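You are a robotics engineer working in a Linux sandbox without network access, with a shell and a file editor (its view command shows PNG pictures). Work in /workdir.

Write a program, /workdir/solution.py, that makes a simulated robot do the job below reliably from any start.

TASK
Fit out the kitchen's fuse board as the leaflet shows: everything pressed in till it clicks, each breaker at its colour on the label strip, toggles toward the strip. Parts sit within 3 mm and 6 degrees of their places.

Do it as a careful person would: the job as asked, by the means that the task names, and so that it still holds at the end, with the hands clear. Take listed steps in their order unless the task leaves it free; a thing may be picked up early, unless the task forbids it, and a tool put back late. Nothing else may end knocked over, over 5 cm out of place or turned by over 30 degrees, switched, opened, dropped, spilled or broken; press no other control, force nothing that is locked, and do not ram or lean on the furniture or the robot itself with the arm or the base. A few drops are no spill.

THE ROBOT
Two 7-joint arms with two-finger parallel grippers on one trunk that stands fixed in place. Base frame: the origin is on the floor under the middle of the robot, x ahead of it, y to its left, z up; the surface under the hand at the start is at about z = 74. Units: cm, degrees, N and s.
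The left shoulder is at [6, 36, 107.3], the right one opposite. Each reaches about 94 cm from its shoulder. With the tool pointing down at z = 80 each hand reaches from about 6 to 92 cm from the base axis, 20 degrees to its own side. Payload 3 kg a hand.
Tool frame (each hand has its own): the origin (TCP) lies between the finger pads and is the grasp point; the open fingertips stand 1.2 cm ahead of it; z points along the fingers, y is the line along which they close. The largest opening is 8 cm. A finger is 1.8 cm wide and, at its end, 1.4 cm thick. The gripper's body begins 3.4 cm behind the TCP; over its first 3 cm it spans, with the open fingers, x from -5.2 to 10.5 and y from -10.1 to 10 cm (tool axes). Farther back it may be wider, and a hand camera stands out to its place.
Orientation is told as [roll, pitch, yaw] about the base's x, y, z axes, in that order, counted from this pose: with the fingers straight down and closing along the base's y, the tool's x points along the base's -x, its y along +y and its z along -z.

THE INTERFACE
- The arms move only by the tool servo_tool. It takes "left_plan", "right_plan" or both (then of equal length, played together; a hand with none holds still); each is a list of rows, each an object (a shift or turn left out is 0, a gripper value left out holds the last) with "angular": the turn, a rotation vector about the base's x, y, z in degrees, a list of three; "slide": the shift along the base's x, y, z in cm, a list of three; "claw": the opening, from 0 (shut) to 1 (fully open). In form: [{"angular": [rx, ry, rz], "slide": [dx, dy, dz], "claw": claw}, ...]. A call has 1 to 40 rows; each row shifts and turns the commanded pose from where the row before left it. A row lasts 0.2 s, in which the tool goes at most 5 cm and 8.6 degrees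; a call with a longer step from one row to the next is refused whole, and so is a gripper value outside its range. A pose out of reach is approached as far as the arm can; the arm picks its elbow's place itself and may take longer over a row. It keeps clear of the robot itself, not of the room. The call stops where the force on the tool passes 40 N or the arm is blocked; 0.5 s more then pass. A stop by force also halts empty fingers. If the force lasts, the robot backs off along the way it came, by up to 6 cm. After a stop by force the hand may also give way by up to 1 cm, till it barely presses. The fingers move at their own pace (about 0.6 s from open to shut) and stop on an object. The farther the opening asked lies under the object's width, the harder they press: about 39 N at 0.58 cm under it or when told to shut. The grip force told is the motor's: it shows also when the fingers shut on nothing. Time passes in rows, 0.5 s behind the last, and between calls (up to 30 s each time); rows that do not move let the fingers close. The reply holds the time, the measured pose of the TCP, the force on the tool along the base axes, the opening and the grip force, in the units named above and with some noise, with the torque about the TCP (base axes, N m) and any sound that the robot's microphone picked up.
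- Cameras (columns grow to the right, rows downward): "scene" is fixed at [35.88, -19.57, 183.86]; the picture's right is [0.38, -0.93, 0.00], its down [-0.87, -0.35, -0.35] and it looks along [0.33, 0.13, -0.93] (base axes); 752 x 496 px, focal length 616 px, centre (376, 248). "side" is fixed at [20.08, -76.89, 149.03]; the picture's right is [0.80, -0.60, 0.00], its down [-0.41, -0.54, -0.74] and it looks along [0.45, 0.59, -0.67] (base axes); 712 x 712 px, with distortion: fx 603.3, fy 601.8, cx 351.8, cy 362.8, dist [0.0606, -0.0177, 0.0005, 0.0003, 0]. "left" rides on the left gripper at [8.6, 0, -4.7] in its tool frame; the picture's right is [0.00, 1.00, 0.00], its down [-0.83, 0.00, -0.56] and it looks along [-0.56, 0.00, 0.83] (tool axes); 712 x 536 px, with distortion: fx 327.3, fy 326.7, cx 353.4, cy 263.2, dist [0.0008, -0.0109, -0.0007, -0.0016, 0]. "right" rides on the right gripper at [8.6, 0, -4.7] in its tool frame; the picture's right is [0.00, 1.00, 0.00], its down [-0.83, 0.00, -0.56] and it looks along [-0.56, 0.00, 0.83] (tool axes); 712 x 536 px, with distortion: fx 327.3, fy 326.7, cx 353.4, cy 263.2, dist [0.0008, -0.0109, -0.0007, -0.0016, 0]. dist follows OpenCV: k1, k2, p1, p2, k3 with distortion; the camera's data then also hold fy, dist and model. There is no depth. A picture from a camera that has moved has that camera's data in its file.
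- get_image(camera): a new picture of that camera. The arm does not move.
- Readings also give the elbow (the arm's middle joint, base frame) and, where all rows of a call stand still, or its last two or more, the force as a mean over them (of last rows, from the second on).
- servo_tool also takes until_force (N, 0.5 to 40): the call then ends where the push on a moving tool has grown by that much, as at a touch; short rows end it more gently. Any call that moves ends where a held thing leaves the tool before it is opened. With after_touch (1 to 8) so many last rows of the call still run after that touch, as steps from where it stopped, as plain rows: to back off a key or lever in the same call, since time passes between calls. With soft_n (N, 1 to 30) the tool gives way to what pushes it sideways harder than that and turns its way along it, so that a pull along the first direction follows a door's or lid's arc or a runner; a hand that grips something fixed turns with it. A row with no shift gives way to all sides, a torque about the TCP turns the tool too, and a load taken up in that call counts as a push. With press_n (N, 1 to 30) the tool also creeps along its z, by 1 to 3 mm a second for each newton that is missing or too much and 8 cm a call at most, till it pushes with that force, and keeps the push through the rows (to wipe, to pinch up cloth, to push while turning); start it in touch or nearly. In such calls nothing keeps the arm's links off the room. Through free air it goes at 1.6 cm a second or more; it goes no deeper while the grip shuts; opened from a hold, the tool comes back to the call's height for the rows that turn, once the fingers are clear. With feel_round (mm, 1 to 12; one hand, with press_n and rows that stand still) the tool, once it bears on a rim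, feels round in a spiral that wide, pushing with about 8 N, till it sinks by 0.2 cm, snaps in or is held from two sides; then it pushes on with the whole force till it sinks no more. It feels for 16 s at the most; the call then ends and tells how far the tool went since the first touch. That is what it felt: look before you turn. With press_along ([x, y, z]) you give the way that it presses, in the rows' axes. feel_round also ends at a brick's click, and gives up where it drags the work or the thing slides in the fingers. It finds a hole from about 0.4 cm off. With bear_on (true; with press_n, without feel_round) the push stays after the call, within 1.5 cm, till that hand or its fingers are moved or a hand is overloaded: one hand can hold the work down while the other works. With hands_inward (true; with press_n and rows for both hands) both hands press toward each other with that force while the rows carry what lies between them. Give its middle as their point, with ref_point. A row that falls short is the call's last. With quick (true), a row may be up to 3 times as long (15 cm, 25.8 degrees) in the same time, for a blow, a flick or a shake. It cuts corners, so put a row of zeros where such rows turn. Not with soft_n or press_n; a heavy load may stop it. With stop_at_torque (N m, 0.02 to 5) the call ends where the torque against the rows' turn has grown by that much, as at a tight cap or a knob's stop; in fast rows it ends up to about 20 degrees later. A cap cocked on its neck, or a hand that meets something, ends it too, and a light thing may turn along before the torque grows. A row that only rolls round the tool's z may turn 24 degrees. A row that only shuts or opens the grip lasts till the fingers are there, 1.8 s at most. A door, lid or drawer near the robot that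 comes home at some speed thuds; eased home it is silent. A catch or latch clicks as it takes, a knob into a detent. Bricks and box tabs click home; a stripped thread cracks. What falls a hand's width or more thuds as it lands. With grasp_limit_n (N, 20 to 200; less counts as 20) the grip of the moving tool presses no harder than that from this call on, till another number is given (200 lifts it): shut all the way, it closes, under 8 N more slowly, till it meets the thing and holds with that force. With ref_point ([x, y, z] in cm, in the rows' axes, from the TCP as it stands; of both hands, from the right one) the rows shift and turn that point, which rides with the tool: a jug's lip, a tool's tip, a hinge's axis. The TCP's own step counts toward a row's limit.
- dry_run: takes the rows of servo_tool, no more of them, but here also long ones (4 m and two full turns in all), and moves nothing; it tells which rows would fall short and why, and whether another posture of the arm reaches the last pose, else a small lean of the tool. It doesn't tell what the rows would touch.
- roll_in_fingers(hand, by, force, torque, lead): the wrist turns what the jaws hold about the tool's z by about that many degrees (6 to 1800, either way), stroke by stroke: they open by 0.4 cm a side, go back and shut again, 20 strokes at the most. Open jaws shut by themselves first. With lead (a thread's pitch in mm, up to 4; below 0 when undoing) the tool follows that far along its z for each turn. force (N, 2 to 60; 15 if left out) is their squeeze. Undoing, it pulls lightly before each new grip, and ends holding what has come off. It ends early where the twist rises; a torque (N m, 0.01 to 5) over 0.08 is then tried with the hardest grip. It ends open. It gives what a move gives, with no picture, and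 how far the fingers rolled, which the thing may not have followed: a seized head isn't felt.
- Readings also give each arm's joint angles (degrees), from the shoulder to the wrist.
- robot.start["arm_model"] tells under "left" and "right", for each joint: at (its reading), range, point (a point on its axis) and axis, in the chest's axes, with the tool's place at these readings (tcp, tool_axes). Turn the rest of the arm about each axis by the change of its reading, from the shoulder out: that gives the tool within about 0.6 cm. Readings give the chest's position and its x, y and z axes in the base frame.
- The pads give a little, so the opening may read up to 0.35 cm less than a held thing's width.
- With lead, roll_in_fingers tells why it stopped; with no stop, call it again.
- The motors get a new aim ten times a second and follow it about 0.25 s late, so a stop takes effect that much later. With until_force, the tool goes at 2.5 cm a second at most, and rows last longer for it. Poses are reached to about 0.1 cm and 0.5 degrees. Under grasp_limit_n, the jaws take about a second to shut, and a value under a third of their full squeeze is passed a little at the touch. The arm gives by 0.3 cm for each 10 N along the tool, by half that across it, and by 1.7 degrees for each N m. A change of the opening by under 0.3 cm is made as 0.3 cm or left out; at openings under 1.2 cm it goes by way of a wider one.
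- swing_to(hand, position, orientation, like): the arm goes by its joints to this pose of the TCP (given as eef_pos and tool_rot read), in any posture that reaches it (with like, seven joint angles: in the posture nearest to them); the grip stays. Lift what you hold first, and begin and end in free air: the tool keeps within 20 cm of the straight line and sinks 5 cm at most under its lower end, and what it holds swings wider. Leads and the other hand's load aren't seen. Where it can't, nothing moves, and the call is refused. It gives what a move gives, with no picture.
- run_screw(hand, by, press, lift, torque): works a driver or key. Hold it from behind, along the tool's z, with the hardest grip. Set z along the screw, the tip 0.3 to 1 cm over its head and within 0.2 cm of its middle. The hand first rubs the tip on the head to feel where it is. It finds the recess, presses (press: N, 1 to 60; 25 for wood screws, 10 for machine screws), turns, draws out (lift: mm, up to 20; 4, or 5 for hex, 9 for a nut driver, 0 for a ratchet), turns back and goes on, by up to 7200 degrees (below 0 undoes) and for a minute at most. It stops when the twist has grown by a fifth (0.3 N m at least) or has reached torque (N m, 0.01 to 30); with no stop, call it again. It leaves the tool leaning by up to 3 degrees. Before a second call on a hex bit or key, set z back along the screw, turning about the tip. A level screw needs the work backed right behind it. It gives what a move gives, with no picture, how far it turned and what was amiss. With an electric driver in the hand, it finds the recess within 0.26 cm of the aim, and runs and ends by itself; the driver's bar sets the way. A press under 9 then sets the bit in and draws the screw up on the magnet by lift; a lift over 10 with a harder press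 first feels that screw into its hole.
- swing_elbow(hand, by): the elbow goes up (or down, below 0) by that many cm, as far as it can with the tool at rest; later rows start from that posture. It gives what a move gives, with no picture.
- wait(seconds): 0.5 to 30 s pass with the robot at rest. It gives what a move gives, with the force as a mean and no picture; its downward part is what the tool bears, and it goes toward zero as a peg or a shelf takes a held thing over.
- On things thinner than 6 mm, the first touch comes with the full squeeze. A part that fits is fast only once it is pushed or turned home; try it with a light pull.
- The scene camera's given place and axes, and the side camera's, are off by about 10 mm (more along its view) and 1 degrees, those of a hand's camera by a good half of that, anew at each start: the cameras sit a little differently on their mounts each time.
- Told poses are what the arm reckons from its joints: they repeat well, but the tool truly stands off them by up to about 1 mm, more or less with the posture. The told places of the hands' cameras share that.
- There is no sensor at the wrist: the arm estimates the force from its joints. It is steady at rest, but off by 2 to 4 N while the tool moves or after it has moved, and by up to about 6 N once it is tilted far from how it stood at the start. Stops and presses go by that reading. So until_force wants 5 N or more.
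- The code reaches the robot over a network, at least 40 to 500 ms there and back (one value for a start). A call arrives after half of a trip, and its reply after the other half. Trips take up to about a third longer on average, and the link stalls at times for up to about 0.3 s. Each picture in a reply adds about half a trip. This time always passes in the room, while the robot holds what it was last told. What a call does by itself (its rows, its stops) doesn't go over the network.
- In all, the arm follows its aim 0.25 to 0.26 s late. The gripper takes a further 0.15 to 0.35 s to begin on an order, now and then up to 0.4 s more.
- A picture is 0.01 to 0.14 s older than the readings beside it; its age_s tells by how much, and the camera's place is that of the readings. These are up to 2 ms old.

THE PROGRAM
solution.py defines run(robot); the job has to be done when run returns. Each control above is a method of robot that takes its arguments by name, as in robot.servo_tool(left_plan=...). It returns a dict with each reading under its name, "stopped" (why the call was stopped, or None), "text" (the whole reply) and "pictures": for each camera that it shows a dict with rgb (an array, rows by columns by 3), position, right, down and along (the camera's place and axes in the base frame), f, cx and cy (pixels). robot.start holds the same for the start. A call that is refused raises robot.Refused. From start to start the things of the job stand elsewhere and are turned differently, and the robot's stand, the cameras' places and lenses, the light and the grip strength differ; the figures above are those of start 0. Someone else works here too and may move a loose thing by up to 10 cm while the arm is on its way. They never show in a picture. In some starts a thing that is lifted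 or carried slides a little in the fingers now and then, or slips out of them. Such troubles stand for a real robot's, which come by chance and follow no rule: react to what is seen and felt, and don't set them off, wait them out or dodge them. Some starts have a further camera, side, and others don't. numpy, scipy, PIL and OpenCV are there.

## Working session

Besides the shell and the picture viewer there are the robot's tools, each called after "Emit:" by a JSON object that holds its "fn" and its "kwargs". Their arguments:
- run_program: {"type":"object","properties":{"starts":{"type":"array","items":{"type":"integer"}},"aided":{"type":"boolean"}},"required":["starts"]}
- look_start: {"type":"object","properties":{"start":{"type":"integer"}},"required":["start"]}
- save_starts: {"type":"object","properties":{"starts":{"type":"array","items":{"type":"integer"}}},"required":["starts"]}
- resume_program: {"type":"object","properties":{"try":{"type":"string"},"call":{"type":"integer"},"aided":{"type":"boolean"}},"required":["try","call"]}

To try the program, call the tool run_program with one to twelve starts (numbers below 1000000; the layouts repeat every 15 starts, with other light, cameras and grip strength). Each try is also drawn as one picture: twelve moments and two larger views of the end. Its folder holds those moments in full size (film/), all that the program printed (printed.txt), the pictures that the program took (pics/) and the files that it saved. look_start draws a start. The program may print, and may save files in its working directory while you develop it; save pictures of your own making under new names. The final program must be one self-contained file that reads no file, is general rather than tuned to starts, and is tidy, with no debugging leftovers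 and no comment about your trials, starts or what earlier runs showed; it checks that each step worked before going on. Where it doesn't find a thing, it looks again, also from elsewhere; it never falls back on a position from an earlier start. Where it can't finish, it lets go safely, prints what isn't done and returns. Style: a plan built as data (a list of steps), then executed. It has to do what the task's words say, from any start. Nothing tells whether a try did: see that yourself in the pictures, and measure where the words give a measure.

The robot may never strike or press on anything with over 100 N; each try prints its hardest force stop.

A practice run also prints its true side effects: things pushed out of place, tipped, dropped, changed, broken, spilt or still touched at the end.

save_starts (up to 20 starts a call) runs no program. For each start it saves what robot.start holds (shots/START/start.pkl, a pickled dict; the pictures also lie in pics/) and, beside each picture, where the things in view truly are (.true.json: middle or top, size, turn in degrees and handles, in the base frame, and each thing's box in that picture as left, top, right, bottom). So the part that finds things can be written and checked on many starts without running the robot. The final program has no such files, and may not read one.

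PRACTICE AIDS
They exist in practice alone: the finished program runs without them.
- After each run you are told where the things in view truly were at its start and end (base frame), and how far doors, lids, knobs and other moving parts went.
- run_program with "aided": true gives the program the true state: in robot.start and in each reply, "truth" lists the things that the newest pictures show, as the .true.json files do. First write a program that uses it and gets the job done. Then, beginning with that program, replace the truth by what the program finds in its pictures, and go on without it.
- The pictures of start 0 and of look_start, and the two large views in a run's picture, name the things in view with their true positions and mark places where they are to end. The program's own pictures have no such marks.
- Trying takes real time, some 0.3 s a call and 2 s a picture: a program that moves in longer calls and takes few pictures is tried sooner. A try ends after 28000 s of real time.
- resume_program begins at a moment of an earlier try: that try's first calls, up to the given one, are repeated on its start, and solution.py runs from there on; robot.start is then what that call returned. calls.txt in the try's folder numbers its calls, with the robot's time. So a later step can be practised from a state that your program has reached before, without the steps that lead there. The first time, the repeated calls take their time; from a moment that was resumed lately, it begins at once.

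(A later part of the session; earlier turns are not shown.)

```bash
cd /workdir; cat src/30_*.py
```

```text
# ------------------------------------------------------------------ pictures

class View:
    """One picture with its camera; `own` are the solids of the hand that took it."""

    def __init__(self, camera, picture, own=NOTHING):
        self.camera, self.own = camera, own
        self.rgb = picture["rgb"]
        self.smooth = cv2.GaussianBlur(self.rgb.astype(np.float32) / 255, (0, 0), 0.8)
        self.size = np.array(self.rgb.shape[1::-1])
        self.told = frame(picture["position"])
        self.told[:3, :3] = Rotation.from_matrix(np.array([picture[k] for k in ("right", "down", "along")]).T).as_matrix()
        self.pose = self.told
        self.focal = np.array([picture["f"], picture.get("fy", picture["f"])], float)
        self.centre = np.array([picture["cx"], picture["cy"]], float)
        self.distortion = np.array(picture.get("dist", np.zeros(5)), float)

    @property
    def eye(self):
        return self.pose[:3, 3]

    def correct(self, mount_error):
        self.pose = self.told @ frame(mount_error[:3], mount_error[3:])

    def project(self, points):
        local = (points - self.eye) @ self.pose[:3, :3]
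        depth = np.maximum(local[..., 2], 1e-3)
        x, y = np.clip(local[..., 0] / depth, -1.6, 1.6), np.clip(local[..., 1] / depth, -1.6, 1.6)
        k1, k2, p1, p2, k3 = self.distortion
        r = x * x + y * y
        gain = 1 + r * (k1 + r * (k2 + r * k3)) + 2 * (p1 * y + p2 * x)
        return np.stack([x * gain + p2 * r, y * gain + p1 * r], -1) * self.focal + self.centre

    def rays(self, pixels):
        lens = np.array([[self.focal[0], 0, self.centre[0]], [0, self.focal[1], self.centre[1]], [0, 0, 1]])
        plane = cv2.undistortPoints(np.asarray(pixels, float).reshape(-1, 1, 2), lens, self.distortion)[:, 0]
        return unit(np.c_[plane, np.ones(len(plane))] @ self.pose[:3, :3].T)

    def inside(self, pixels, border=0):
        return ((pixels >= border) & (pixels <= self.size - 1 - border)).all(-1)

    def sees(self, points, blockers=NOTHING):
        seen = self.inside(self.project(points), 4)
        seen[seen] = ~(self.own + blockers).hides(self.eye, points[seen])
        return seen

    def sample(self, pixels, image=None):
        """Interpolated values at a two-dimensional array of pixels."""
        return cv2.remap(self.smooth if image is None else image, pixels.astype(np.float32), None,
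                         cv2.INTER_LINEAR, borderMode=cv2.BORDER_REPLICATE)

    def edges_near(self, shape, pose, blockers, reach):
        """Seeks each visible outline sample's edge within `reach` cm across the outline.

        Returns the samples' points, the pixels found, their normals and the edges' strengths."""
        points = apply(pose, shape.outline[:, 0])
        tangents, facing = (shape.outline[:, k] @ pose[:3, :3].T for k in (1, 2))
        keep = (facing * (self.eye - points)).sum(1) >= 0
        keep[keep] = self.sees(points[keep], blockers + shape.solids.at(pose).grown(-0.04))
        keep &= np.linalg.norm(np.cross(tangents, unit(points - self.eye)), axis=1) > 0.35
        if not keep.any():
            return np.zeros((0, 3)), np.zeros((0, 2)), np.zeros((0, 2)), np.zeros(0)
        points = points[keep]
        pixels = self.project(points)
        along = unit(self.project(points + 0.01 * tangents[keep]) - pixels)
        across = along[:, ::-1] * (-1, 1)
        radius = np.clip(reach * self.focal[0] / np.linalg.norm(points - self.eye, axis=1), 2, 30)[:, None]
        steps = np.arange(-np.ceil(radius.max()) - 1.5, np.ceil(radius.max()) + 1.6, 0.5)
        track = pixels[:, None] + steps[:, None] * across[:, None]
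        profile = sum(self.sample(track + k * along[:, None]) for k in (-1.5, 0, 1.5)) / 3
        slope = np.linalg.norm(profile[:, 4:] - profile[:, :-4], axis=2) / 2
        before, peak, after, steps = slope[:, :-2], slope[:, 1:-1], slope[:, 2:], steps[3:-3]
        merit = peak * (peak >= before) * (peak > after) * np.exp(-(steps / radius) ** 2) * (abs(steps) <= radius)
        best = np.arange(len(points)), merit.argmax(1)
        bend = np.minimum(before[best] - 2 * peak[best] + after[best], -1e-9)
        shift = steps[best[1]] + np.clip(0.25 * (before[best] - after[best]) / bend, -0.5, 0.5)
        return points, pixels + shift[:, None] * across, across, peak[best] * (merit[best] > 0)


def solve(errors, values, spread, weights=1.0, tolerance=np.inf):
    """Robust Gauss-Newton steps for values that are expected within `spread` of zero."""
    for _ in range(3):
        error = errors(values)
        slopes = np.stack([(errors(values + 1e-3 * step) - error) * 1e3 for step in np.diag(spread)], 1)
        weighted = slopes.T * (weights / (1 + (error / tolerance) ** 2))
        values = values - spread * np.linalg.solve(weighted @ slopes + np.eye(len(values)),
                                                   weighted @ error + values / spread)
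    return values


def fit_outline(shape, views, arrange, spread, reaches, blockers=NOTHING, values=None):
    """Adjusts values till the shape's outline lies on the pictures' edges.

    arrange(values) returns the shape's pose. Also returns the share of the outline that found its edge."""
    spread = np.array(spread, float)
    values = np.zeros(len(spread)) if values is None else values
    for reach in reaches:
        pose = arrange(values)
        found = [view.edges_near(shape, pose, blockers, reach) for view in views]
        strength = np.concatenate([edges[3] for edges in found])
        if len(strength) < 8:
            return values, 0.0
        local = [apply(np.linalg.inv(pose), edges[0]) for edges in found]
        scale = np.concatenate([view.focal[0] / np.linalg.norm(edges[0] - view.eye, axis=1)
                                for view, edges in zip(views, found)])

        def errors(trial):
            moved = arrange(trial)
            return np.concatenate([((view.project(apply(moved, points)) - edges[1]) * edges[2]).sum(1)
                                   for view, points, edges in zip(views, local, found)])

        tolerance = np.maximum(0.5, reach * scale / 4)
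        weights = np.clip(strength / 0.04, 0, 1) ** 2 / (2 * tolerance) ** 2
        values = solve(errors, values, spread, weights, tolerance)
    return values, float(np.mean((abs(errors(values)) < np.maximum(1.0, 0.06 * scale)) & (strength > 0.01)))


def ground_grid(x_range, y_range, z, cell):
    x, y = np.meshgrid(np.arange(*x_range, cell), np.arange(*y_range, cell), indexing="ij")
    return np.stack([x, y, np.full(x.shape, z)], -1)


def match_board(view):
    """Where the pale tray with its rail and holes best matches a picture from afar, or None."""
    x, y, _ = ground_grid((-13.5, 13.6), (-19.5, 19.6), 0, 0.5).transpose(2, 0, 1)
    look = 1.0 * ((abs(x) < 11) & (abs(y) < 17)) - 0.3 * ((abs(x - RAIL_X) < 1.75) & (abs(y) < 15))
    look -= 1.5 * (np.hypot(x - HOLE_X, (y + 5) % 10 - 5) < 1.1) * (abs(y) < 12)
    look = ndimage.gaussian_filter(look, 1.0).astype(np.float32)
    pale = np.log(view.smooth + 0.02) @ np.float32([-0.5, 0, 1.5])
    best, pose = 0.6, None
    for yaw in range(-45, 46, 3):
        grid = apply(flat(70, 0, yaw), ground_grid((-60, 60), (-70, 70), 2.5, 0.5))
        score = cv2.matchTemplate(view.sample(view.project(grid), pale), look, cv2.TM_CCOEFF_NORMED)
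        i, j = np.unravel_index(score.argmax(), score.shape)
        if score[i, j] > best:
            best, pose = score[i, j], flat(*grid[i + x.shape[0] // 2, j + x.shape[1] // 2, :2], yaw)
    return pose


def sight_board(view, guess, within):
    """The board's pose as this one picture has it, sought up to `within` cm from a guess, or None."""
    if view.sees(apply(guess, BOARD.outline[:, 0])).mean() < 0.5:
        return None
    steps = 1.2 * np.arange(-round(within / 1.2), round(within / 1.2) + 1)
    for shift in sorted(itertools.product(steps, steps, [0]), key=np.linalg.norm):
        start = frame(shift) @ guess
        values, share = fit_outline(BOARD, [view], lambda v: nudged(start, v), [1.0] * 6,
                                    (1.0, 0.8, 0.6, 0.45, 0.3, 0.2, 0.15, 0.15))
        if share > 0.85:
            return nudged(start, values)
    return None


def calibrate(sightings):
    """The board's pose and each camera's mounting error that explain pairs of (view, board as seen)."""
    board = flat(*np.median([(*pose[:2, 3], yaw_of(pose)) for _, pose in sightings], axis=0))
    cameras = sorted({view.camera for view, _ in sightings})
    marks = np.array([(x, y, FLOOR) for x in (-8, 8) for y in (-10, 10)])

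    def errors(values):
        points, mounts = apply(nudged(board, (*values[:2], 0, 0, 0, values[2])), marks), values[3:].reshape(-1, 2, 3)
        return np.ravel([apply(np.linalg.inv(view.told @ frame(*mounts[cameras.index(view.camera)])), points)
                         - apply(np.linalg.inv(view.pose) @ pose, marks) for view, pose in sightings]) / 0.1

    spread = np.array([3, 3, 3] + [0.6] * 6 * len(cameras), float)
    values = solve(errors, np.zeros(len(spread)), spread)
    values = solve(errors, values, spread, tolerance=1.5)
    return nudged(board, (*values[:2], 0, 0, 0, values[2])), dict(zip(cameras, values[3:].reshape(-1, 6)))
```

```bash
cd /workdir; cat src/40_*.py
```

```text
# ------------------------------------------------------------ finding things

# Material, then mean and spread of (redness, yellowness, lightness) as logarithms relative to the tray's floor.
COLOURS = (("grey", (0.06, 0.09, -0.7), (0.04, 0.05, 0.2)), ("grey", (0, -0.01, -0.2), (0.025, 0.04, 0.25)),
           ("black", (0.06, 0.07, -1.5), (0.06, 0.08, 0.25)), ("black", (0, -0.03, -1.1), (0.03, 0.04, 0.2)),
           ("red", (0.85, 0.5, -0.35), (0.2, 0.13, 0.3)), ("orange", (0.5, 0.95, -0.3), (0.08, 0.22, 0.3)),
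           ("green", (-0.5, 0.2, -0.8), (0.18, 0.14, 0.35)), ("blue", (-0.22, -0.52, -0.8), (0.1, 0.18, 0.35)),
           ("purple", (0.3, -0.38, -0.55), (0.08, 0.1, 0.35)), ("brass", (0.1, 0.8, -0.7), (0.2, 0.25, 0.4)))
RESTS = frame(turn=[(0, 0, 0), (90, 0, 0), (-90, 0, 0), (0, 90, 0), (0, -90, 0), (180, 0, 0)])
HALF_TURN = frame(turn=(0, 0, 180))


@dataclass(eq=False)
class Part:
    kind: str
    pose: np.ndarray
    quality: float = 1.0

    @property
    def shape(self):
        return SHAPES[self.kind]

    @property
    def solids(self):
        return self.shape.solids.at(self.pose)

    @property
    def centre(self):
        return apply(self.pose, self.shape.centre)

    @property
    def standing(self):
        """Upright on the table."""
        return self.pose[2, 2] > 0.995 and abs(self.pose[2, 3] - TABLE_Z) < 0.25


def solids_of(parts):
    return sum((part.solids for part in parts), NOTHING)


def hues(rgb, white):
    red, green, blue = np.moveaxis(np.log(rgb / white + 0.03), -1, 0)
    return np.stack([red - green, (red + green) / 2 - blue, np.maximum(np.maximum(red, green), blue)], -1)


def learn_palette(views, board):
    """One camera's colours of the tray's floor and of the table around it."""
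    def typical(local):
        points = apply(board, local.reshape(-1, 3))
        seen = [view.project(points)[view.sees(points, BOARD.solids.at(board))] for view in views]
        return np.median(np.concatenate([view.sample(pixels[None])[0] for view, pixels in zip(views, seen) if len(pixels)]), 0)

    return typical(ground_grid((0, 7), (-14, 14), FLOOR + 0.05, 0.5)), typical(ground_grid((-17, 15), (-45, 45), 0, 1.0))


def material_chances(rgb, palette):
    """For each material, how likely each colour is to be of it."""
    white, table = palette
    colour = hues(rgb, white).astype(np.float32)
    chances = np.zeros((len(MATERIALS),) + colour.shape[:-1], np.float32)
    for name, mean, spread in COLOURS + (("wood", hues(table, white) + (0.01, 0.02, -0.1), (0.04, 0.06, 0.28)),):
        distance = (((colour - np.float32(mean)) / np.float32(spread)) ** 2) @ np.ones(3, np.float32)
        chances[MATERIALS.index(name)] += (1 + distance / 6) ** -4.5 / np.prod(spread)
    return chances / (chances.sum(0) + 0.2)


class Evidence:
    """A picture's materials through an ideal lens, and what the things found so far explain of them."""

    def __init__(self, view, palette):
        self.view, self.eye = view, view.eye
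        self.width, self.height = view.size // 2
        lens = np.diag([*view.focal / 2, 1])
        lens[:2, 2] = view.centre / 2
        self.focal = lens[0, 0]
        self.matrix = lens @ np.linalg.inv(view.pose)[:3]
        v, u = np.indices((self.height, self.width))
        self.rays = (np.stack([u, v, np.ones_like(u)], -1) @ np.linalg.inv(self.matrix[:, :3]).T).astype(np.float32)
        self.chances = material_chances(view.sample(view.project(self.eye + self.rays)), palette)
        self.explained = self.chances[0].copy()
        self.depth = np.full(u.shape, 1e3, np.float32)
        self.depth[[0, -1]] = self.depth[:, [0, -1]] = 0
        self.explain(view.own)

    def explain(self, solids, materials=None):
        """Draws known solids in. Without materials, they account for whatever is seen there."""
        for i in range(len(solids.mid)):
            corners = solids[[i]].corners() @ self.matrix[:, :3].T + self.matrix[:, 3]
            if corners[:, 2].max() < 1:
                continue
            pixels = corners[:, :2] / np.maximum(corners[:, 2:], 0.01)
            (u0, v0), (u1, v1) = np.clip([pixels.min(0), pixels.max(0) + 2], 0, 1e4).astype(int)
            patch = np.s_[v0:v1, u0:u1]
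            depth = solids[[i]].entry(self.eye, self.rays[patch].reshape(-1, 3)).reshape(self.depth[patch].shape)
            nearer = depth < self.depth[patch]
            self.depth[patch][nearer] = depth[nearer]
            self.explained[patch][nearer] = 1 if materials is None else self.chances[materials[i]][patch][nearer]

    def locate(self, projected):
        """Flat pixel indices of points given as (u * depth, v * depth, depth), and whether they show."""
        depth = np.maximum(projected[2], 0.01)
        u = np.clip(projected[0] / depth + 0.5, 0, self.width - 1).astype(np.int32)
        v = np.clip(projected[1] / depth + 0.5, 0, self.height - 1).astype(np.int32)
        index = v * self.width + u
        return index, (depth < self.depth.take(index) + 0.3) & (depth > 1)

    def gain(self, index, materials):
        return self.chances.take(index + materials * self.depth.size) - self.explained.take(index)

    def weigh(self, points):
        """Flat pixel indices of points, and how much this picture counts there."""
        projected = np.float32(self.matrix[:, :3]) @ np.float32(points.T) + np.float32(self.matrix[:, 3:])
        index, shows = self.locate(projected)
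        return index, shows * np.minimum(1, self.focal / np.maximum(projected[2], 1) / 6) ** 2


def agreement(shape, poses, evidence, every=1):
    """For each pose, how much better the pictures are explained with the shape there (-1 to 1)."""
    points, normals = np.float32(shape.skin[::every].transpose(1, 2, 0))
    total, area = 0.0, 1e-3
    for seen in evidence:
        matrices = np.float32(seen.matrix @ poses).transpose(1, 0, 2)
        index, shows = seen.locate(matrices[..., :3] @ points + matrices[..., 3:])
        toward = np.einsum("nij,ni->nj", poses[:, :3, :3], seen.eye - poses[:, :3, 3]) - shape.centre
        weight = min(1, seen.focal / np.linalg.norm(toward[0]) / 6) ** 2
        facing = np.maximum(np.float32(weight * unit(toward)) @ normals, 0)
        total = total + (facing * shows * seen.gain(index, shape.skin_materials[::every])).sum(1)
        area = area + 0.2 * facing.sum(1) + 0.8 * (facing * shows).sum(1)
    return total / area


def votes(evidence, points, value):
    """The pictures' weighted mean of value(picture, pixel indices) at each of a grid of points."""
    total, weights = 0.0, 0.15
    for seen in evidence:
        index, weight = seen.weigh(points.reshape(-1, 3))
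        total, weights = total + weight * value(seen, index), weights + weight
    return (total / weights).reshape(points.shape[:-1])


def on_table(shape, poses):
    """The poses lowered or raised till the shape rests on the table."""
    lying = abs(poses[:, 2, :3]) * shape.solids.half[:, None]
    drop = np.where(shape.solids.round[:, None], np.hypot(lying[..., 0], lying[..., 1]) + lying[..., 2], lying.sum(2))
    rested = poses.copy()
    rested[:, 2, 3] = TABLE_Z - (shape.solids.mid @ poses[:, 2, :3].T - drop).min(0)
    return rested


def climb(shape, poses, evidence, spread, rng, rounds=6, keep=20):
    """Random hill climbing from the best of many poses; returns the poses reached, best first."""
    merit = agreement(shape, poses, evidence, 2)
    poses = poses[np.argsort(-merit)[:keep]]
    for size in np.geomspace(1, 0.2, rounds):
        changes = rng.normal(size=(len(poses), 24, 6)) * spread * size * (np.arange(24) > 0)[:, None]
        trials = nudged(poses[:, None], changes, (poses[:, :3, :3] @ shape.centre + poses[:, :3, 3])[:, None])
        merit = agreement(shape, trials.reshape(-1, 4, 4), evidence).reshape(len(poses), -1)
        poses = trials[np.arange(len(poses)), merit.argmax(1)][np.argsort(-merit.max(1))][:max(4, len(poses) * 3 // 4)]
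    return poses


def refine(shape, pose, views, blockers, spread, reaches=(0.5, 0.3, 0.2, 0.15)):
    """The pose fitted to the pictures' edges, and the share of the outline that was found."""
    pivot = apply(pose, shape.centre)
    values, share = fit_outline(shape, views, lambda v: nudged(pose, v, pivot), np.maximum(spread, 1e-4), reaches, blockers)
    return nudged(pose, values, pivot), share


def find_table(evidence, board):
    """A grid over the table around the board, and each point's distance from the table's edge."""
    x, y = board[:2, 3]
    grid = ground_grid((x - 35, x + 28), (y - 64, y + 64), TABLE_Z, 0.5)
    wood = votes(evidence, grid, lambda seen, index: seen.chances[0].take(index)) > 0.5
    cells = np.argwhere(ndimage.binary_opening(wood, np.ones((9, 9))))[:, ::-1]
    top = cv2.fillConvexPoly(np.zeros(wood.shape, np.uint8), cv2.convexHull(cells.astype(np.int32)), 1)
    return grid, 0.5 * ndimage.distance_transform_edt(top)


def find_leaflet(evidence, board, rng):
    """The solids of the leaflet that leans behind the board, and of its foot."""
    changes = rng.uniform((8, -30, 0, 0, 0, -40), (35, 30, 0, 0, 0, 40), (4000, 6))
    pose = climb(LEAFLET, nudged(board, changes) @ LEAFLET_LEAN, evidence, (2, 2, 0, 0, 0, 4), rng)[0]
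    pose, _ = refine(LEAFLET, pose, [seen.view for seen in evidence], NOTHING, (1, 1, 0.1, 0.5, 0.5, 2), (2, 1.5, 1, 0.6, 0.4))
    if agreement(LEAFLET, pose[None], evidence)[0] < 0.3:
        return NOTHING
    return LEAFLET.solids.at(pose) + LEAFLET_FOOT.at(flat(*pose[:2, 3], yaw_of(pose)))


def toggle_lead(part, views, blockers):
    """Above 0 if a module's toggle looks to be where its pose has it, below 0 if at the other end."""
    toggle = part.shape.solids[-1]
    marks = toggle.mid + np.outer(np.linspace(-0.6, 0.6, 5), toggle.half * (0, 1, 0))
    points = apply(part.pose, np.r_[marks, marks * (-1, 1, 1)])
    lead = 0.0
    for view in views:
        if view.sees(points, blockers + part.solids[:2]).all():
            here, opposite = np.log(view.sample(view.project(points).reshape(2, -1, 2)).min(2).mean(1) + 0.03)
            lead += (here - opposite) * 30 / np.linalg.norm(view.eye - points[0])
    return lead if MATERIALS[part.shape.materials[-1]] == "grey" else -lead


def settle(part, evidence, blockers, spread):
    """The part fitted to the edges, turned the way round that the pictures show, and rated."""
    views = [seen.view for seen in evidence]
    pose, _ = refine(part.shape, part.pose, views, blockers, spread)
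    if part.kind.endswith("module") and part.kind != "white module":
        reverse = toggle_lead(Part(part.kind, pose), views, blockers) < 0
    else:
        reverse = pose[0, 0] < 0
    pose, share = refine(part.shape, pose @ HALF_TURN if reverse else pose, views, blockers, spread, (0.2, 0.15))
    return Part(part.kind, pose, share * agreement(part.shape, pose[None], evidence)[0])


def best_views(evidence, point, count=5):
    worth = [seen.weigh(point + 1.5 * CORNERS)[1].mean() for seen in evidence]
    return [evidence[i] for i in np.argsort(worth)[::-1][:count] if worth[i] > 0]


def find_part(kind, evidence, table, blockers, rng, standing):
    """The best match for a part of this kind: one standing on the table, or else one lying anyhow."""
    shape, (grid, margin) = SHAPES[kind], table
    key = shape.solids.mid[0]
    points = grid + np.reshape([key[2]] if standing else np.arange(0.8, 11, 1.0), (-1, 1, 1, 1)) * UP
    heat = votes(evidence, points, lambda seen, index: seen.gain(index, shape.materials[0]))
    heat = (ndimage.gaussian_filter(heat, (0, 1, 1)) - ndimage.gaussian_filter(heat.clip(0), (0, 8, 8))) * (margin > 0)
    found = []
    for _ in range(3):
        peak = points.reshape(-1, 3)[heat.argmax()]
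        if heat.max() < 0.05:
            break
        heat[np.linalg.norm(points - peak, axis=-1) < 4] = 0
        count = 800 if standing else 6000
        poses = frame(turn=rng.uniform(-180, 180, (count, 1)) * UP)
        if not standing:
            leans = rng.normal(size=(count, 3)) * rng.choice((0, 25), (count, 1))
            poses = frame(turn=leans) @ poses @ RESTS[rng.integers(len(RESTS), size=count)]
        poses[:, :3, 3] = peak + rng.normal(size=(count, 3)) * 0.7 - poses[:, :3, :3] @ key
        spread = np.array((0.6, 0.6, 0, 0, 0, 10) if standing else (0.6, 0.6, 0.6, 10, 10, 10))
        near = best_views(evidence, peak)
        poses = climb(shape, on_table(shape, poses) if standing else poses, near, spread, rng,
                      *((5, 8) if standing else (10, 40)))
        found.append(settle(Part(kind, poses[0]), near, blockers, spread / 2))
    return max(found, key=lambda part: part.quality, default=Part(kind, np.eye(4), 0.0))



def read_strip(evidence, board):
    """The colours on the label strip from left to right, each with the middle of its place; [] if unreadable."""
    places = PITCH * (7.5 - np.arange(16))
    points = apply(board, [[(STRIP_X, y + shift, RIM + 0.1) for shift in (-0.4, 0, 0.4)] for y in places])
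    colours = list(MODULE_UNITS)
    chances = [votes(evidence, points, lambda seen, index: seen.chances[material].take(index)).mean(1)
               for material in (SHAPES[f"{colour} module"].materials[0] for colour in colours)]
    seen, labels = [colours[i] for i in np.argmax(chances, 0)], []
    while seen:
        colour, units, first = seen[0], MODULE_UNITS[seen[0]], 16 - len(seen)
        if seen[:units] != [colour] * units:
            return []
        labels.append((colour, places[first:first + units].mean()))
        seen = seen[units:]
    return labels
```

```bash
cd /workdir; cat src/50_*.py src/60_*.py
```

```text
# -------------------------------------------------------------------- arms

DOWN = np.diag([-1.0, 1.0, -1.0, 1.0])
FULL_OPENING = 8.0
FULL_STRETCH = 71.8  # from the shoulder to the middle of the wrist
FOREARM = Solids.of([(-3.5, 19, -11.5, 11.5, -5, 5)])


class Trouble(Exception):
    """A step did not go as it should."""


def tool_at(position, heading=0.0, lean=(0, 0, 0)):
    """The tool pointing down, turned to a heading and then leant by a level rotation vector."""
    return frame(position, lean) @ frame(turn=np.multiply.outer(heading, UP)) @ DOWN


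class Arm:
    """What one arm can reach, and its moves."""

    def __init__(self, robot, side):
        self.robot, self.side, self.state = robot, side, robot.start
        self.shoulder = np.add(robot.start["chest position"], robot.start["arm_model"][side]["point"][0])
        self.outward = np.sign(self.shoulder[1])
        self.rest = tool_at(self.shoulder + (34, 27 * self.outward, -4))
        self.clicked = False

    def reading(self, name):
        return self.state[f"{self.side}_{name}"]

    @property
    def pose(self):
        turn = Rotation.from_euler("xyz", self.reading("tool_rot"), degrees=True).as_rotvec(degrees=True)
        return frame(self.reading("eef_pos"), turn) @ DOWN

    def wrist(self, tools):
        """The wrist's middle as seen from the shoulder, and the axis that it bends about."""
        along = tools[..., :3, 2]
        flange = tools[..., :3, 3] - 20.7 * along - self.shoulder
        hinge = unit(np.cross(along, flange))
        return flange - 8.8 * np.cross(hinge, along), hinge

    def stretch(self, tools):
        return np.linalg.norm(self.wrist(tools)[0], axis=-1)

    def forearm(self, tools):
        wrist, hinge = self.wrist(tools)
        poses = frame(self.shoulder + wrist)
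        poses[..., :3, :3] = np.stack([-unit(wrist), hinge, np.cross(hinge, unit(wrist))], -1)
        return FOREARM.at(poses)

    def bearing(self, tools):
        """The tools' lean, their heading on the turn that the last joint allows, and that joint's twist."""
        along, place = tools[..., :3, 2], tools[..., :3, 3] - self.shoulder
        lean = unit(np.cross(along, UP)) * np.degrees(np.arccos(np.clip(-along[..., 2:], -1, 1)))
        level = frame(turn=-lean) @ tools @ DOWN
        heading = np.degrees(np.arctan2(level[..., 1, 0], level[..., 0, 0]))
        azimuth = np.degrees(np.arctan2(place[..., 1], place[..., 0]))
        twist = (self.outward * (azimuth - heading) + 135) % 360 - 180
        return lean, azimuth - self.outward * (twist + 45), twist

    def strain(self, tools):
        """How awkward each tool pose is for this arm; inf if out of its reach."""
        lean, _, twist = self.bearing(tools)
        tilt, stretch = np.degrees(np.arccos(np.clip(-tools[..., 2, 2], -1, 1))), self.stretch(tools)
        strain = (tilt / 30) ** 2 + np.exp(1.4 * np.minimum(stretch - 70.3, 2)) + (twist / 150) ** 8
        return np.where((tilt < 62) & (stretch < FULL_STRETCH) & (abs(twist) < 158), strain, np.inf)

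    def drawn_in(self, tools, stretch):
        """The tool poses, shifted toward the shoulder where they would stretch the arm farther than this."""
        for _ in range(6):
            excess = np.maximum(self.stretch(tools) - stretch, 0)[..., None]
            tools = frame(excess * unit((self.shoulder - tools[..., :3, 3]) * (1, 1, 0))) @ tools
        return tools

    def path(self, *waypoints):
        """Poses about a row apart through the waypoints, turning the way that the wrist can."""
        poses = [waypoints[0][None]]
        for ends in map(np.array, zip(waypoints, waypoints[1:])):
            lean, heading, _ = self.bearing(ends)
            start, end = np.c_[ends[:, :3, 3], heading, lean]
            count = max(np.linalg.norm((end - start)[:3]) / 3.5, np.linalg.norm((end - start)[3:]) / 7)
            steps = np.linspace(start, end, int(count) + 2)[1:]
            poses.append(self.drawn_in(tool_at(steps[:, :3], steps[:, 3], steps[:, 4:]), max(70.5, *self.stretch(ends))))
        return np.concatenate(poses)

    def can_follow(self, *waypoints):
        """Asks the robot whether the tool can go on from where it is through the waypoints."""
        poses = self.path(self.pose, *waypoints)
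        poses = poses[np.linspace(0, len(poses) - 1, min(len(poses), 40)).round().astype(int)]
        rows = [{"slide": (b[:3, 3] - a[:3, 3]).tolist(), "angular": turn_between(a, b).tolist()}
                for a, b in zip(poses, poses[1:])]
        try:
            return "fall short" not in self.robot.dry_run(**{f"{self.side}_plan": rows})["text"]
        except self.robot.Refused:
            return False

    def play(self, rows, **options):
        """Runs the rows; returns why they were stopped, or None."""
        for first in range(0, len(rows), 40):
            self.state = self.robot.servo_tool(**{f"{self.side}_plan": rows[first:first + 40]}, **options)
            self.clicked |= "snap" in self.state["text"]
            if self.state["stopped"]:
                break
        if "left the tool" in (self.state["stopped"] or ""):
            raise Trouble("the part left the fingers")
        return self.state["stopped"]

    def follow(self, poses, stride=4.5, **options):
        rows = []
        for a, b in zip(poses, poses[1:]):
            slide, turn = b[:3, 3] - a[:3, 3], turn_between(a, b)
            count = int(max(np.linalg.norm(slide) / stride, np.linalg.norm(turn) / 8)) + 1
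            rows += [{"slide": (slide / count).tolist(), "angular": (turn / count).tolist()}] * count
        return self.play(rows + [{}], **options)

    def go(self, *waypoints, within=0.4, **options):
        """Moves through the waypoints, and on till the tool is this near the last."""
        for remaining in (waypoints, waypoints[-1:], waypoints[-1:]):
            if self.follow(self.path(self.pose, *remaining), **options):
                raise Trouble("the hand met something on its way")
            miss = np.linalg.norm(self.pose[:3, 3] - waypoints[-1][:3, 3])
            miss = max(miss, np.linalg.norm(turn_between(self.pose, waypoints[-1])) / 6)
            if miss < within:
                return
        if miss > within + 0.3:
            raise Trouble("the arm did not get there")

    def lower(self, tool, stride=0.25):
        """Goes slowly down toward a pose till it touches something; returns whether it did."""
        return bool(self.follow(np.array([self.pose, tool]), stride, until_force=6))

    def lift(self):
        """Rises clear in one row, which also takes back the give of a press."""
        self.play([{"slide": [0, 0, 4.5]}, {}])

    def press(self):
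        """Presses straight down, yielding sideways; returns whether something clicked."""
        self.play([{}] * 10, press_n=30, press_along=[0, 0, -1], soft_n=3)
        return self.clicked

    def open(self, opening):
        """Sets the fingers this far apart; 0 grips."""
        self.play([{"claw": min(opening / FULL_OPENING, 1.0)}, {}, {}])

    @property
    def holding(self):
        return self.reading("finger_force") > 10 and self.reading("opening") > 0.4

# --------------------------------------------------------- choosing a grip

TABLE = Solids.of([(0, 200, -200, 200, TABLE_Z - 5, TABLE_Z)])
EXTRA_MOVE = 6.0


def grips_on(axis, span):
    """Tool poses that close along one axis of a box from all round it, the fingertips just inside its far faces."""
    box, closing = Solids.of(span), np.eye(3)[axis]
    start = np.eye(4)
    start[:3, 1:3] = np.c_[closing, UP if axis < 2 else (0, 1, 0)]
    start[:3, 0] = np.cross(start[:3, 1], start[:3, 2])
    tools = frame(turn=np.outer(np.arange(0, 360, 5), closing)) @ start @ np.array([[np.eye(4)], [HALF_TURN]])
    across, along = tools[..., :3, 0], tools[..., :3, 2]
    depth = box.half - 1.2 * abs(along) - 0.9 * abs(across)
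    tools[..., :3, 3] = box.mid + np.sign(along) * depth * (abs(along) > 0.45)
    return tools.reshape(-1, 4, 4)


def handles_of(kind):
    """Where the pads can bear on a part, as rows of closing axis, box and how much less it is liked."""
    if kind == "grommet":
        return [(1, (-1.3, 1.3, -1.49, 1.49, 0.87, 1.45), 0.5), (1, (-0.9, 0.9, -1.49, 1.49, 0.3, 1.45), 0)]
    if kind.endswith("bar"):
        return ([(1, (-x, x, -3.5, 3.5, z, 1.9), cost) for x, z, cost in ((1.3, 0.3, 0), (0.5, 0.3, 1), (1.3, 0.85, 2))]
                + [(0, (-0.7, 0.7, y - 1.3, y + 1.3, z, 1.9), cost + abs(y))
                   for y in (-2.5, 0, 2.5) for z, cost in ((0.3, 0.5), (0.85, 2))]
                + [(2, (-0.5, 0.5, -1.3, 1.3, 0, 2.33), 2)])
    side = SHAPES[kind].solids.half[0, 1]
    inner = (0.2 - side, side - 0.2)
    return ([(0, (-2.25, 2.25, -1.7, 1.1, 4.8, 6.6), 0), (0, (-2.25, 2.25, *inner, 4.8, 6.6), 0.5),
             (2, (-0.4, 1.6, *inner, 0.4, 6.6), 2)]
            + [(1, (-1.3, 1.3, -side, side, z, 6.6), cost) for z, cost in ((3.4, 0.3), (4.6, 1))]
            + [(1, (x - 1.3, x + 1.3, -side, side, 0.4, 3.4), 2) for x in (-2.3, 2.3)]
            + [(2, (x - 1.0, x + 1.0, *inner, 0, 4.62), 3) for x in (-3.4, 3.4)])


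class Grips:
    """The ways to hold one kind of part, as tool poses in its frame by turn and grip.

    A grommet can be held at any turn. A bar can be taken askew, since the closing jaws straighten it."""

    def __init__(self, kind):
        found = []
        for axis, span, cost in handles_of(kind):
            tools, width = grips_on(axis, span), span[2 * axis + 1] - span[2 * axis]
            gaps = hand_at(tools, width + 1.0).gaps(SHAPES[kind].solids, 1).reshape(len(tools), -1)
            found += [(tool, width, cost, i % 3 == 0) for i, tool in enumerate(tools)
                      if gaps[i, :6].min() > 0.1 and gaps[i, 6:].min() > 0.4]
        tools, self.widths, costs, self.common = map(np.array, zip(*found))
        turns = np.array({"grommet": range(0, 360, 15), "bar": (0, -15, 15, -30, 30, -45, 45, -60, 60),
                          "module": (0,)}[kind.split()[-1]], float)[:, None]
        skews = abs(turns) * kind.endswith("bar")
        self.tools = nudged(tools, turns[..., None] * (0, 0, 0, 0, 0, 1), tools[:, :3, 3] * kind.endswith("bar"))
        self.openings = np.minimum(self.widths + 1.6 + 3 * np.tan(np.radians(skews)), FULL_OPENING)
        self.costs = np.where((skews > 0) & (self.widths > 2), np.inf, costs + 2 * (skews > 0) + (skews / 20) ** 2)
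        self.askew = skews[:, 0] > 0


GRIPS = {kind: Grips(kind) for kind in SHAPES}


@dataclass
class Move:
    """One arm takes a part and brings it to a goal, which is its seat or a stop on the table."""
    arm: Arm
    part: Part
    choice: int
    approach: np.ndarray
    opening: float
    grip: np.ndarray
    width: float
    goal: np.ndarray
    seats: bool
    cost: float


@dataclass
class Planner:
    """Chooses the next move among the things as they stand; barred are rows of (arm, kind, grip) not to be used."""
    arms: list
    table: tuple
    ground: Solids
    fixed: Solids
    parts: list
    barred: list

    def obstacles(self, *without):
        return self.fixed + solids_of(part for part in self.parts if part not in without)

    def crowding(self, solids, obstacles):
        gaps = solids.gaps(obstacles, 0.9)
        return np.where((gaps < 0.15) | (solids.gaps(self.ground, 0.1) < 0.08), np.inf, (0.9 - gaps) ** 2)

    def ease(self, kind, pose, obstacles, taking=False, wanted=True):
        """The cost of holding a part at a pose, by arm, turn and grip."""
        grips = GRIPS[kind]
        tools = pose @ grips.tools
        costs = np.full((len(self.arms), *grips.costs.shape), np.inf)
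        live = np.isfinite(grips.costs) & wanted & (~grips.askew[:, None] | (taking and pose[2, 2] > 0.99))
        live &= tools[..., 2, 2] < -0.4
        costs[:, live] = np.array([arm.strain(tools[live]) for arm in self.arms]) + grips.costs[live] / 2
        live = np.isfinite(costs).any(0)
        hands = hand_at(tools[live], grips.openings[live], np.broadcast_to(grips.widths, live.shape)[live])
        hands = hands.grown(np.tile(0.2 * (FINGER_SIDES == 0), live.sum())[:, None])
        costs[:, live] += self.crowding(hands, obstacles).reshape(-1, len(HAND)).sum(1)
        for arm, arm_costs in zip(self.arms, costs):
            live = np.isfinite(arm_costs)
            arm_costs[live] += self.crowding(arm.forearm(tools[live]), obstacles)
            arm_costs[:, [row[2] for row in self.barred if row[:2] == (arm, kind)]] = np.inf
        return costs

    def able(self, costs):
        return [arm for arm, arm_costs in zip(self.arms, costs) if np.isfinite(arm_costs).any()] or self.arms

    def spots(self, part, obstacles, arm_sets, avoid):
        """Roomy places on the table within easy reach of one arm of each set, and what each costs."""
        points, margin = self.table[0][::3, ::3].reshape(-1, 3), self.table[1][::3, ::3].ravel()
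        points, margin = points[margin > 4], margin[margin > 4]
        room = Solids.of([(0, 0, 0, 0, 0, 5)]).at(frame(points)).gaps(obstacles, 9)
        costs = (9 - room) ** 2 / 16 + np.maximum(9 - margin, 0) ** 2 / 8 + np.linalg.norm(points - part.centre, axis=1) / 25
        if avoid is not None:
            costs += np.maximum(20 - np.linalg.norm(points - avoid, axis=1), 0)
        reach = [np.min([np.hypot(*(points - arm.shoulder).T[:2]) for arm in arms], 0) for arms in arm_sets]
        merit, chosen = costs + (np.maximum(np.array(reach) - 76, 0) ** 2).sum(0) / 12, []
        for _ in range(10):
            chosen.append(merit.argmin())
            merit[np.linalg.norm(points - points[chosen[-1]], axis=1) < 4] = np.inf
        return zip(points[chosen], costs[chosen])

    def stops(self, part, ends, avoid=None):
        """Poses on the table, with the cost of holding the part there, that suit the grips used at the ends."""
        obstacles, lying = self.obstacles(part), not part.standing
        wanted = GRIPS[part.kind].common & lying
        for costs in ends:
            wanted[np.argsort(costs.min((0, 1)))[:25]] = True
        rests = RESTS[[0] + lying * {"grommet": [3], "bar": [3, 4], "module": [1, 2]}[part.kind.split()[-1]]]
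        turned = (frame(turn=np.outer(np.arange(0, 360, 30), UP))[:, None] @ rests).reshape(-1, 4, 4)
        stops = []
        for point, cost in self.spots(part, obstacles, map(self.able, ends), avoid):
            poses = turned[np.r_[0, np.flatnonzero(turned[:, 2, 2] < 0.5)]] if part.kind == "grommet" else turned
            poses = on_table(part.shape, frame(point - poses[:, :3, :3] @ part.shape.centre) @ poses)
            stops += [(pose, self.ease(part.kind, pose, obstacles, wanted=wanted) + cost / 2) for pose in poses
                      if part.shape.solids.at(pose).gaps(obstacles, 1).min() >= 1]
        return stops

    def cheapest(self, part, taking, goals, seat=None):
        """The best move, given the cost of taking the part and pairs of (pose, cost of leaving it there)."""
        grips = GRIPS[part.kind]
        totals = np.array([costs.min(1) for _, costs in goals]) + taking.min(1)
        goal, arm, choice = np.unravel_index(totals.argmin(), totals.shape)
        pose, leaving = goals[goal]
        here, there = ((costs[arm, :, choice].argmin(), choice) for costs in (taking, leaving))
        return Move(self.arms[arm], part, choice, grips.tools[here], grips.openings[here], grips.tools[there],
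                    grips.widths[choice], pose, pose is seat, totals.min())

    def taking(self, part, *without):
        return self.ease(part.kind, part.pose, self.obstacles(part, *without), taking=True)

    def clear_away(self, blocker, place):
        """The move that takes a part out of the way of a place."""
        taking = self.taking(blocker)
        return self.cheapest(blocker, taking, [(blocker.pose, taking + np.inf)] + self.stops(blocker, [taking], place))

    def next_move(self, part, seat):
        """The first move of the easiest way to seat a part: direct, by way of stops, or with neighbours moved first."""
        taking, seating = self.taking(part), 1.5 * self.ease(part.kind, seat, self.obstacles(part))
        goals = [(seat, seating)]
        best = self.cheapest(part, taking, goals, seat)
        if best.cost < 2 * EXTRA_MOVE:
            return best
        freely = self.taking(part, *self.parts)
        stops = self.stops(part, [np.minimum(taking, freely + 2 * EXTRA_MOVE), seating])
        for _ in range(3):
            onward = np.min([costs.min(1) for _, costs in goals], 0)
            goals[1:] = [(pose, costs + (costs.min(1) + onward).min() + EXTRA_MOVE) for pose, costs in stops]
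        best, least = self.cheapest(part, taking, goals, seat), self.cheapest(part, freely, goals).cost
        others = sorted((p for p in self.parts if p is not part), key=lambda p: np.linalg.norm(p.centre - part.centre))
        for blockers in itertools.chain(*(itertools.combinations(others[:6], count) for count in (1, 2, 3))):
            extra = 2 * EXTRA_MOVE * len(blockers)
            if least + extra >= best.cost:
                break
            cost = self.cheapest(part, self.taking(part, *blockers), goals).cost + extra
            if cost < best.cost:
                first = min((self.clear_away(blocker, part.centre) for blocker in blockers), key=lambda move: move.cost)
                if np.isfinite(first.cost):
                    best, best.cost = first, cost
        return best
```

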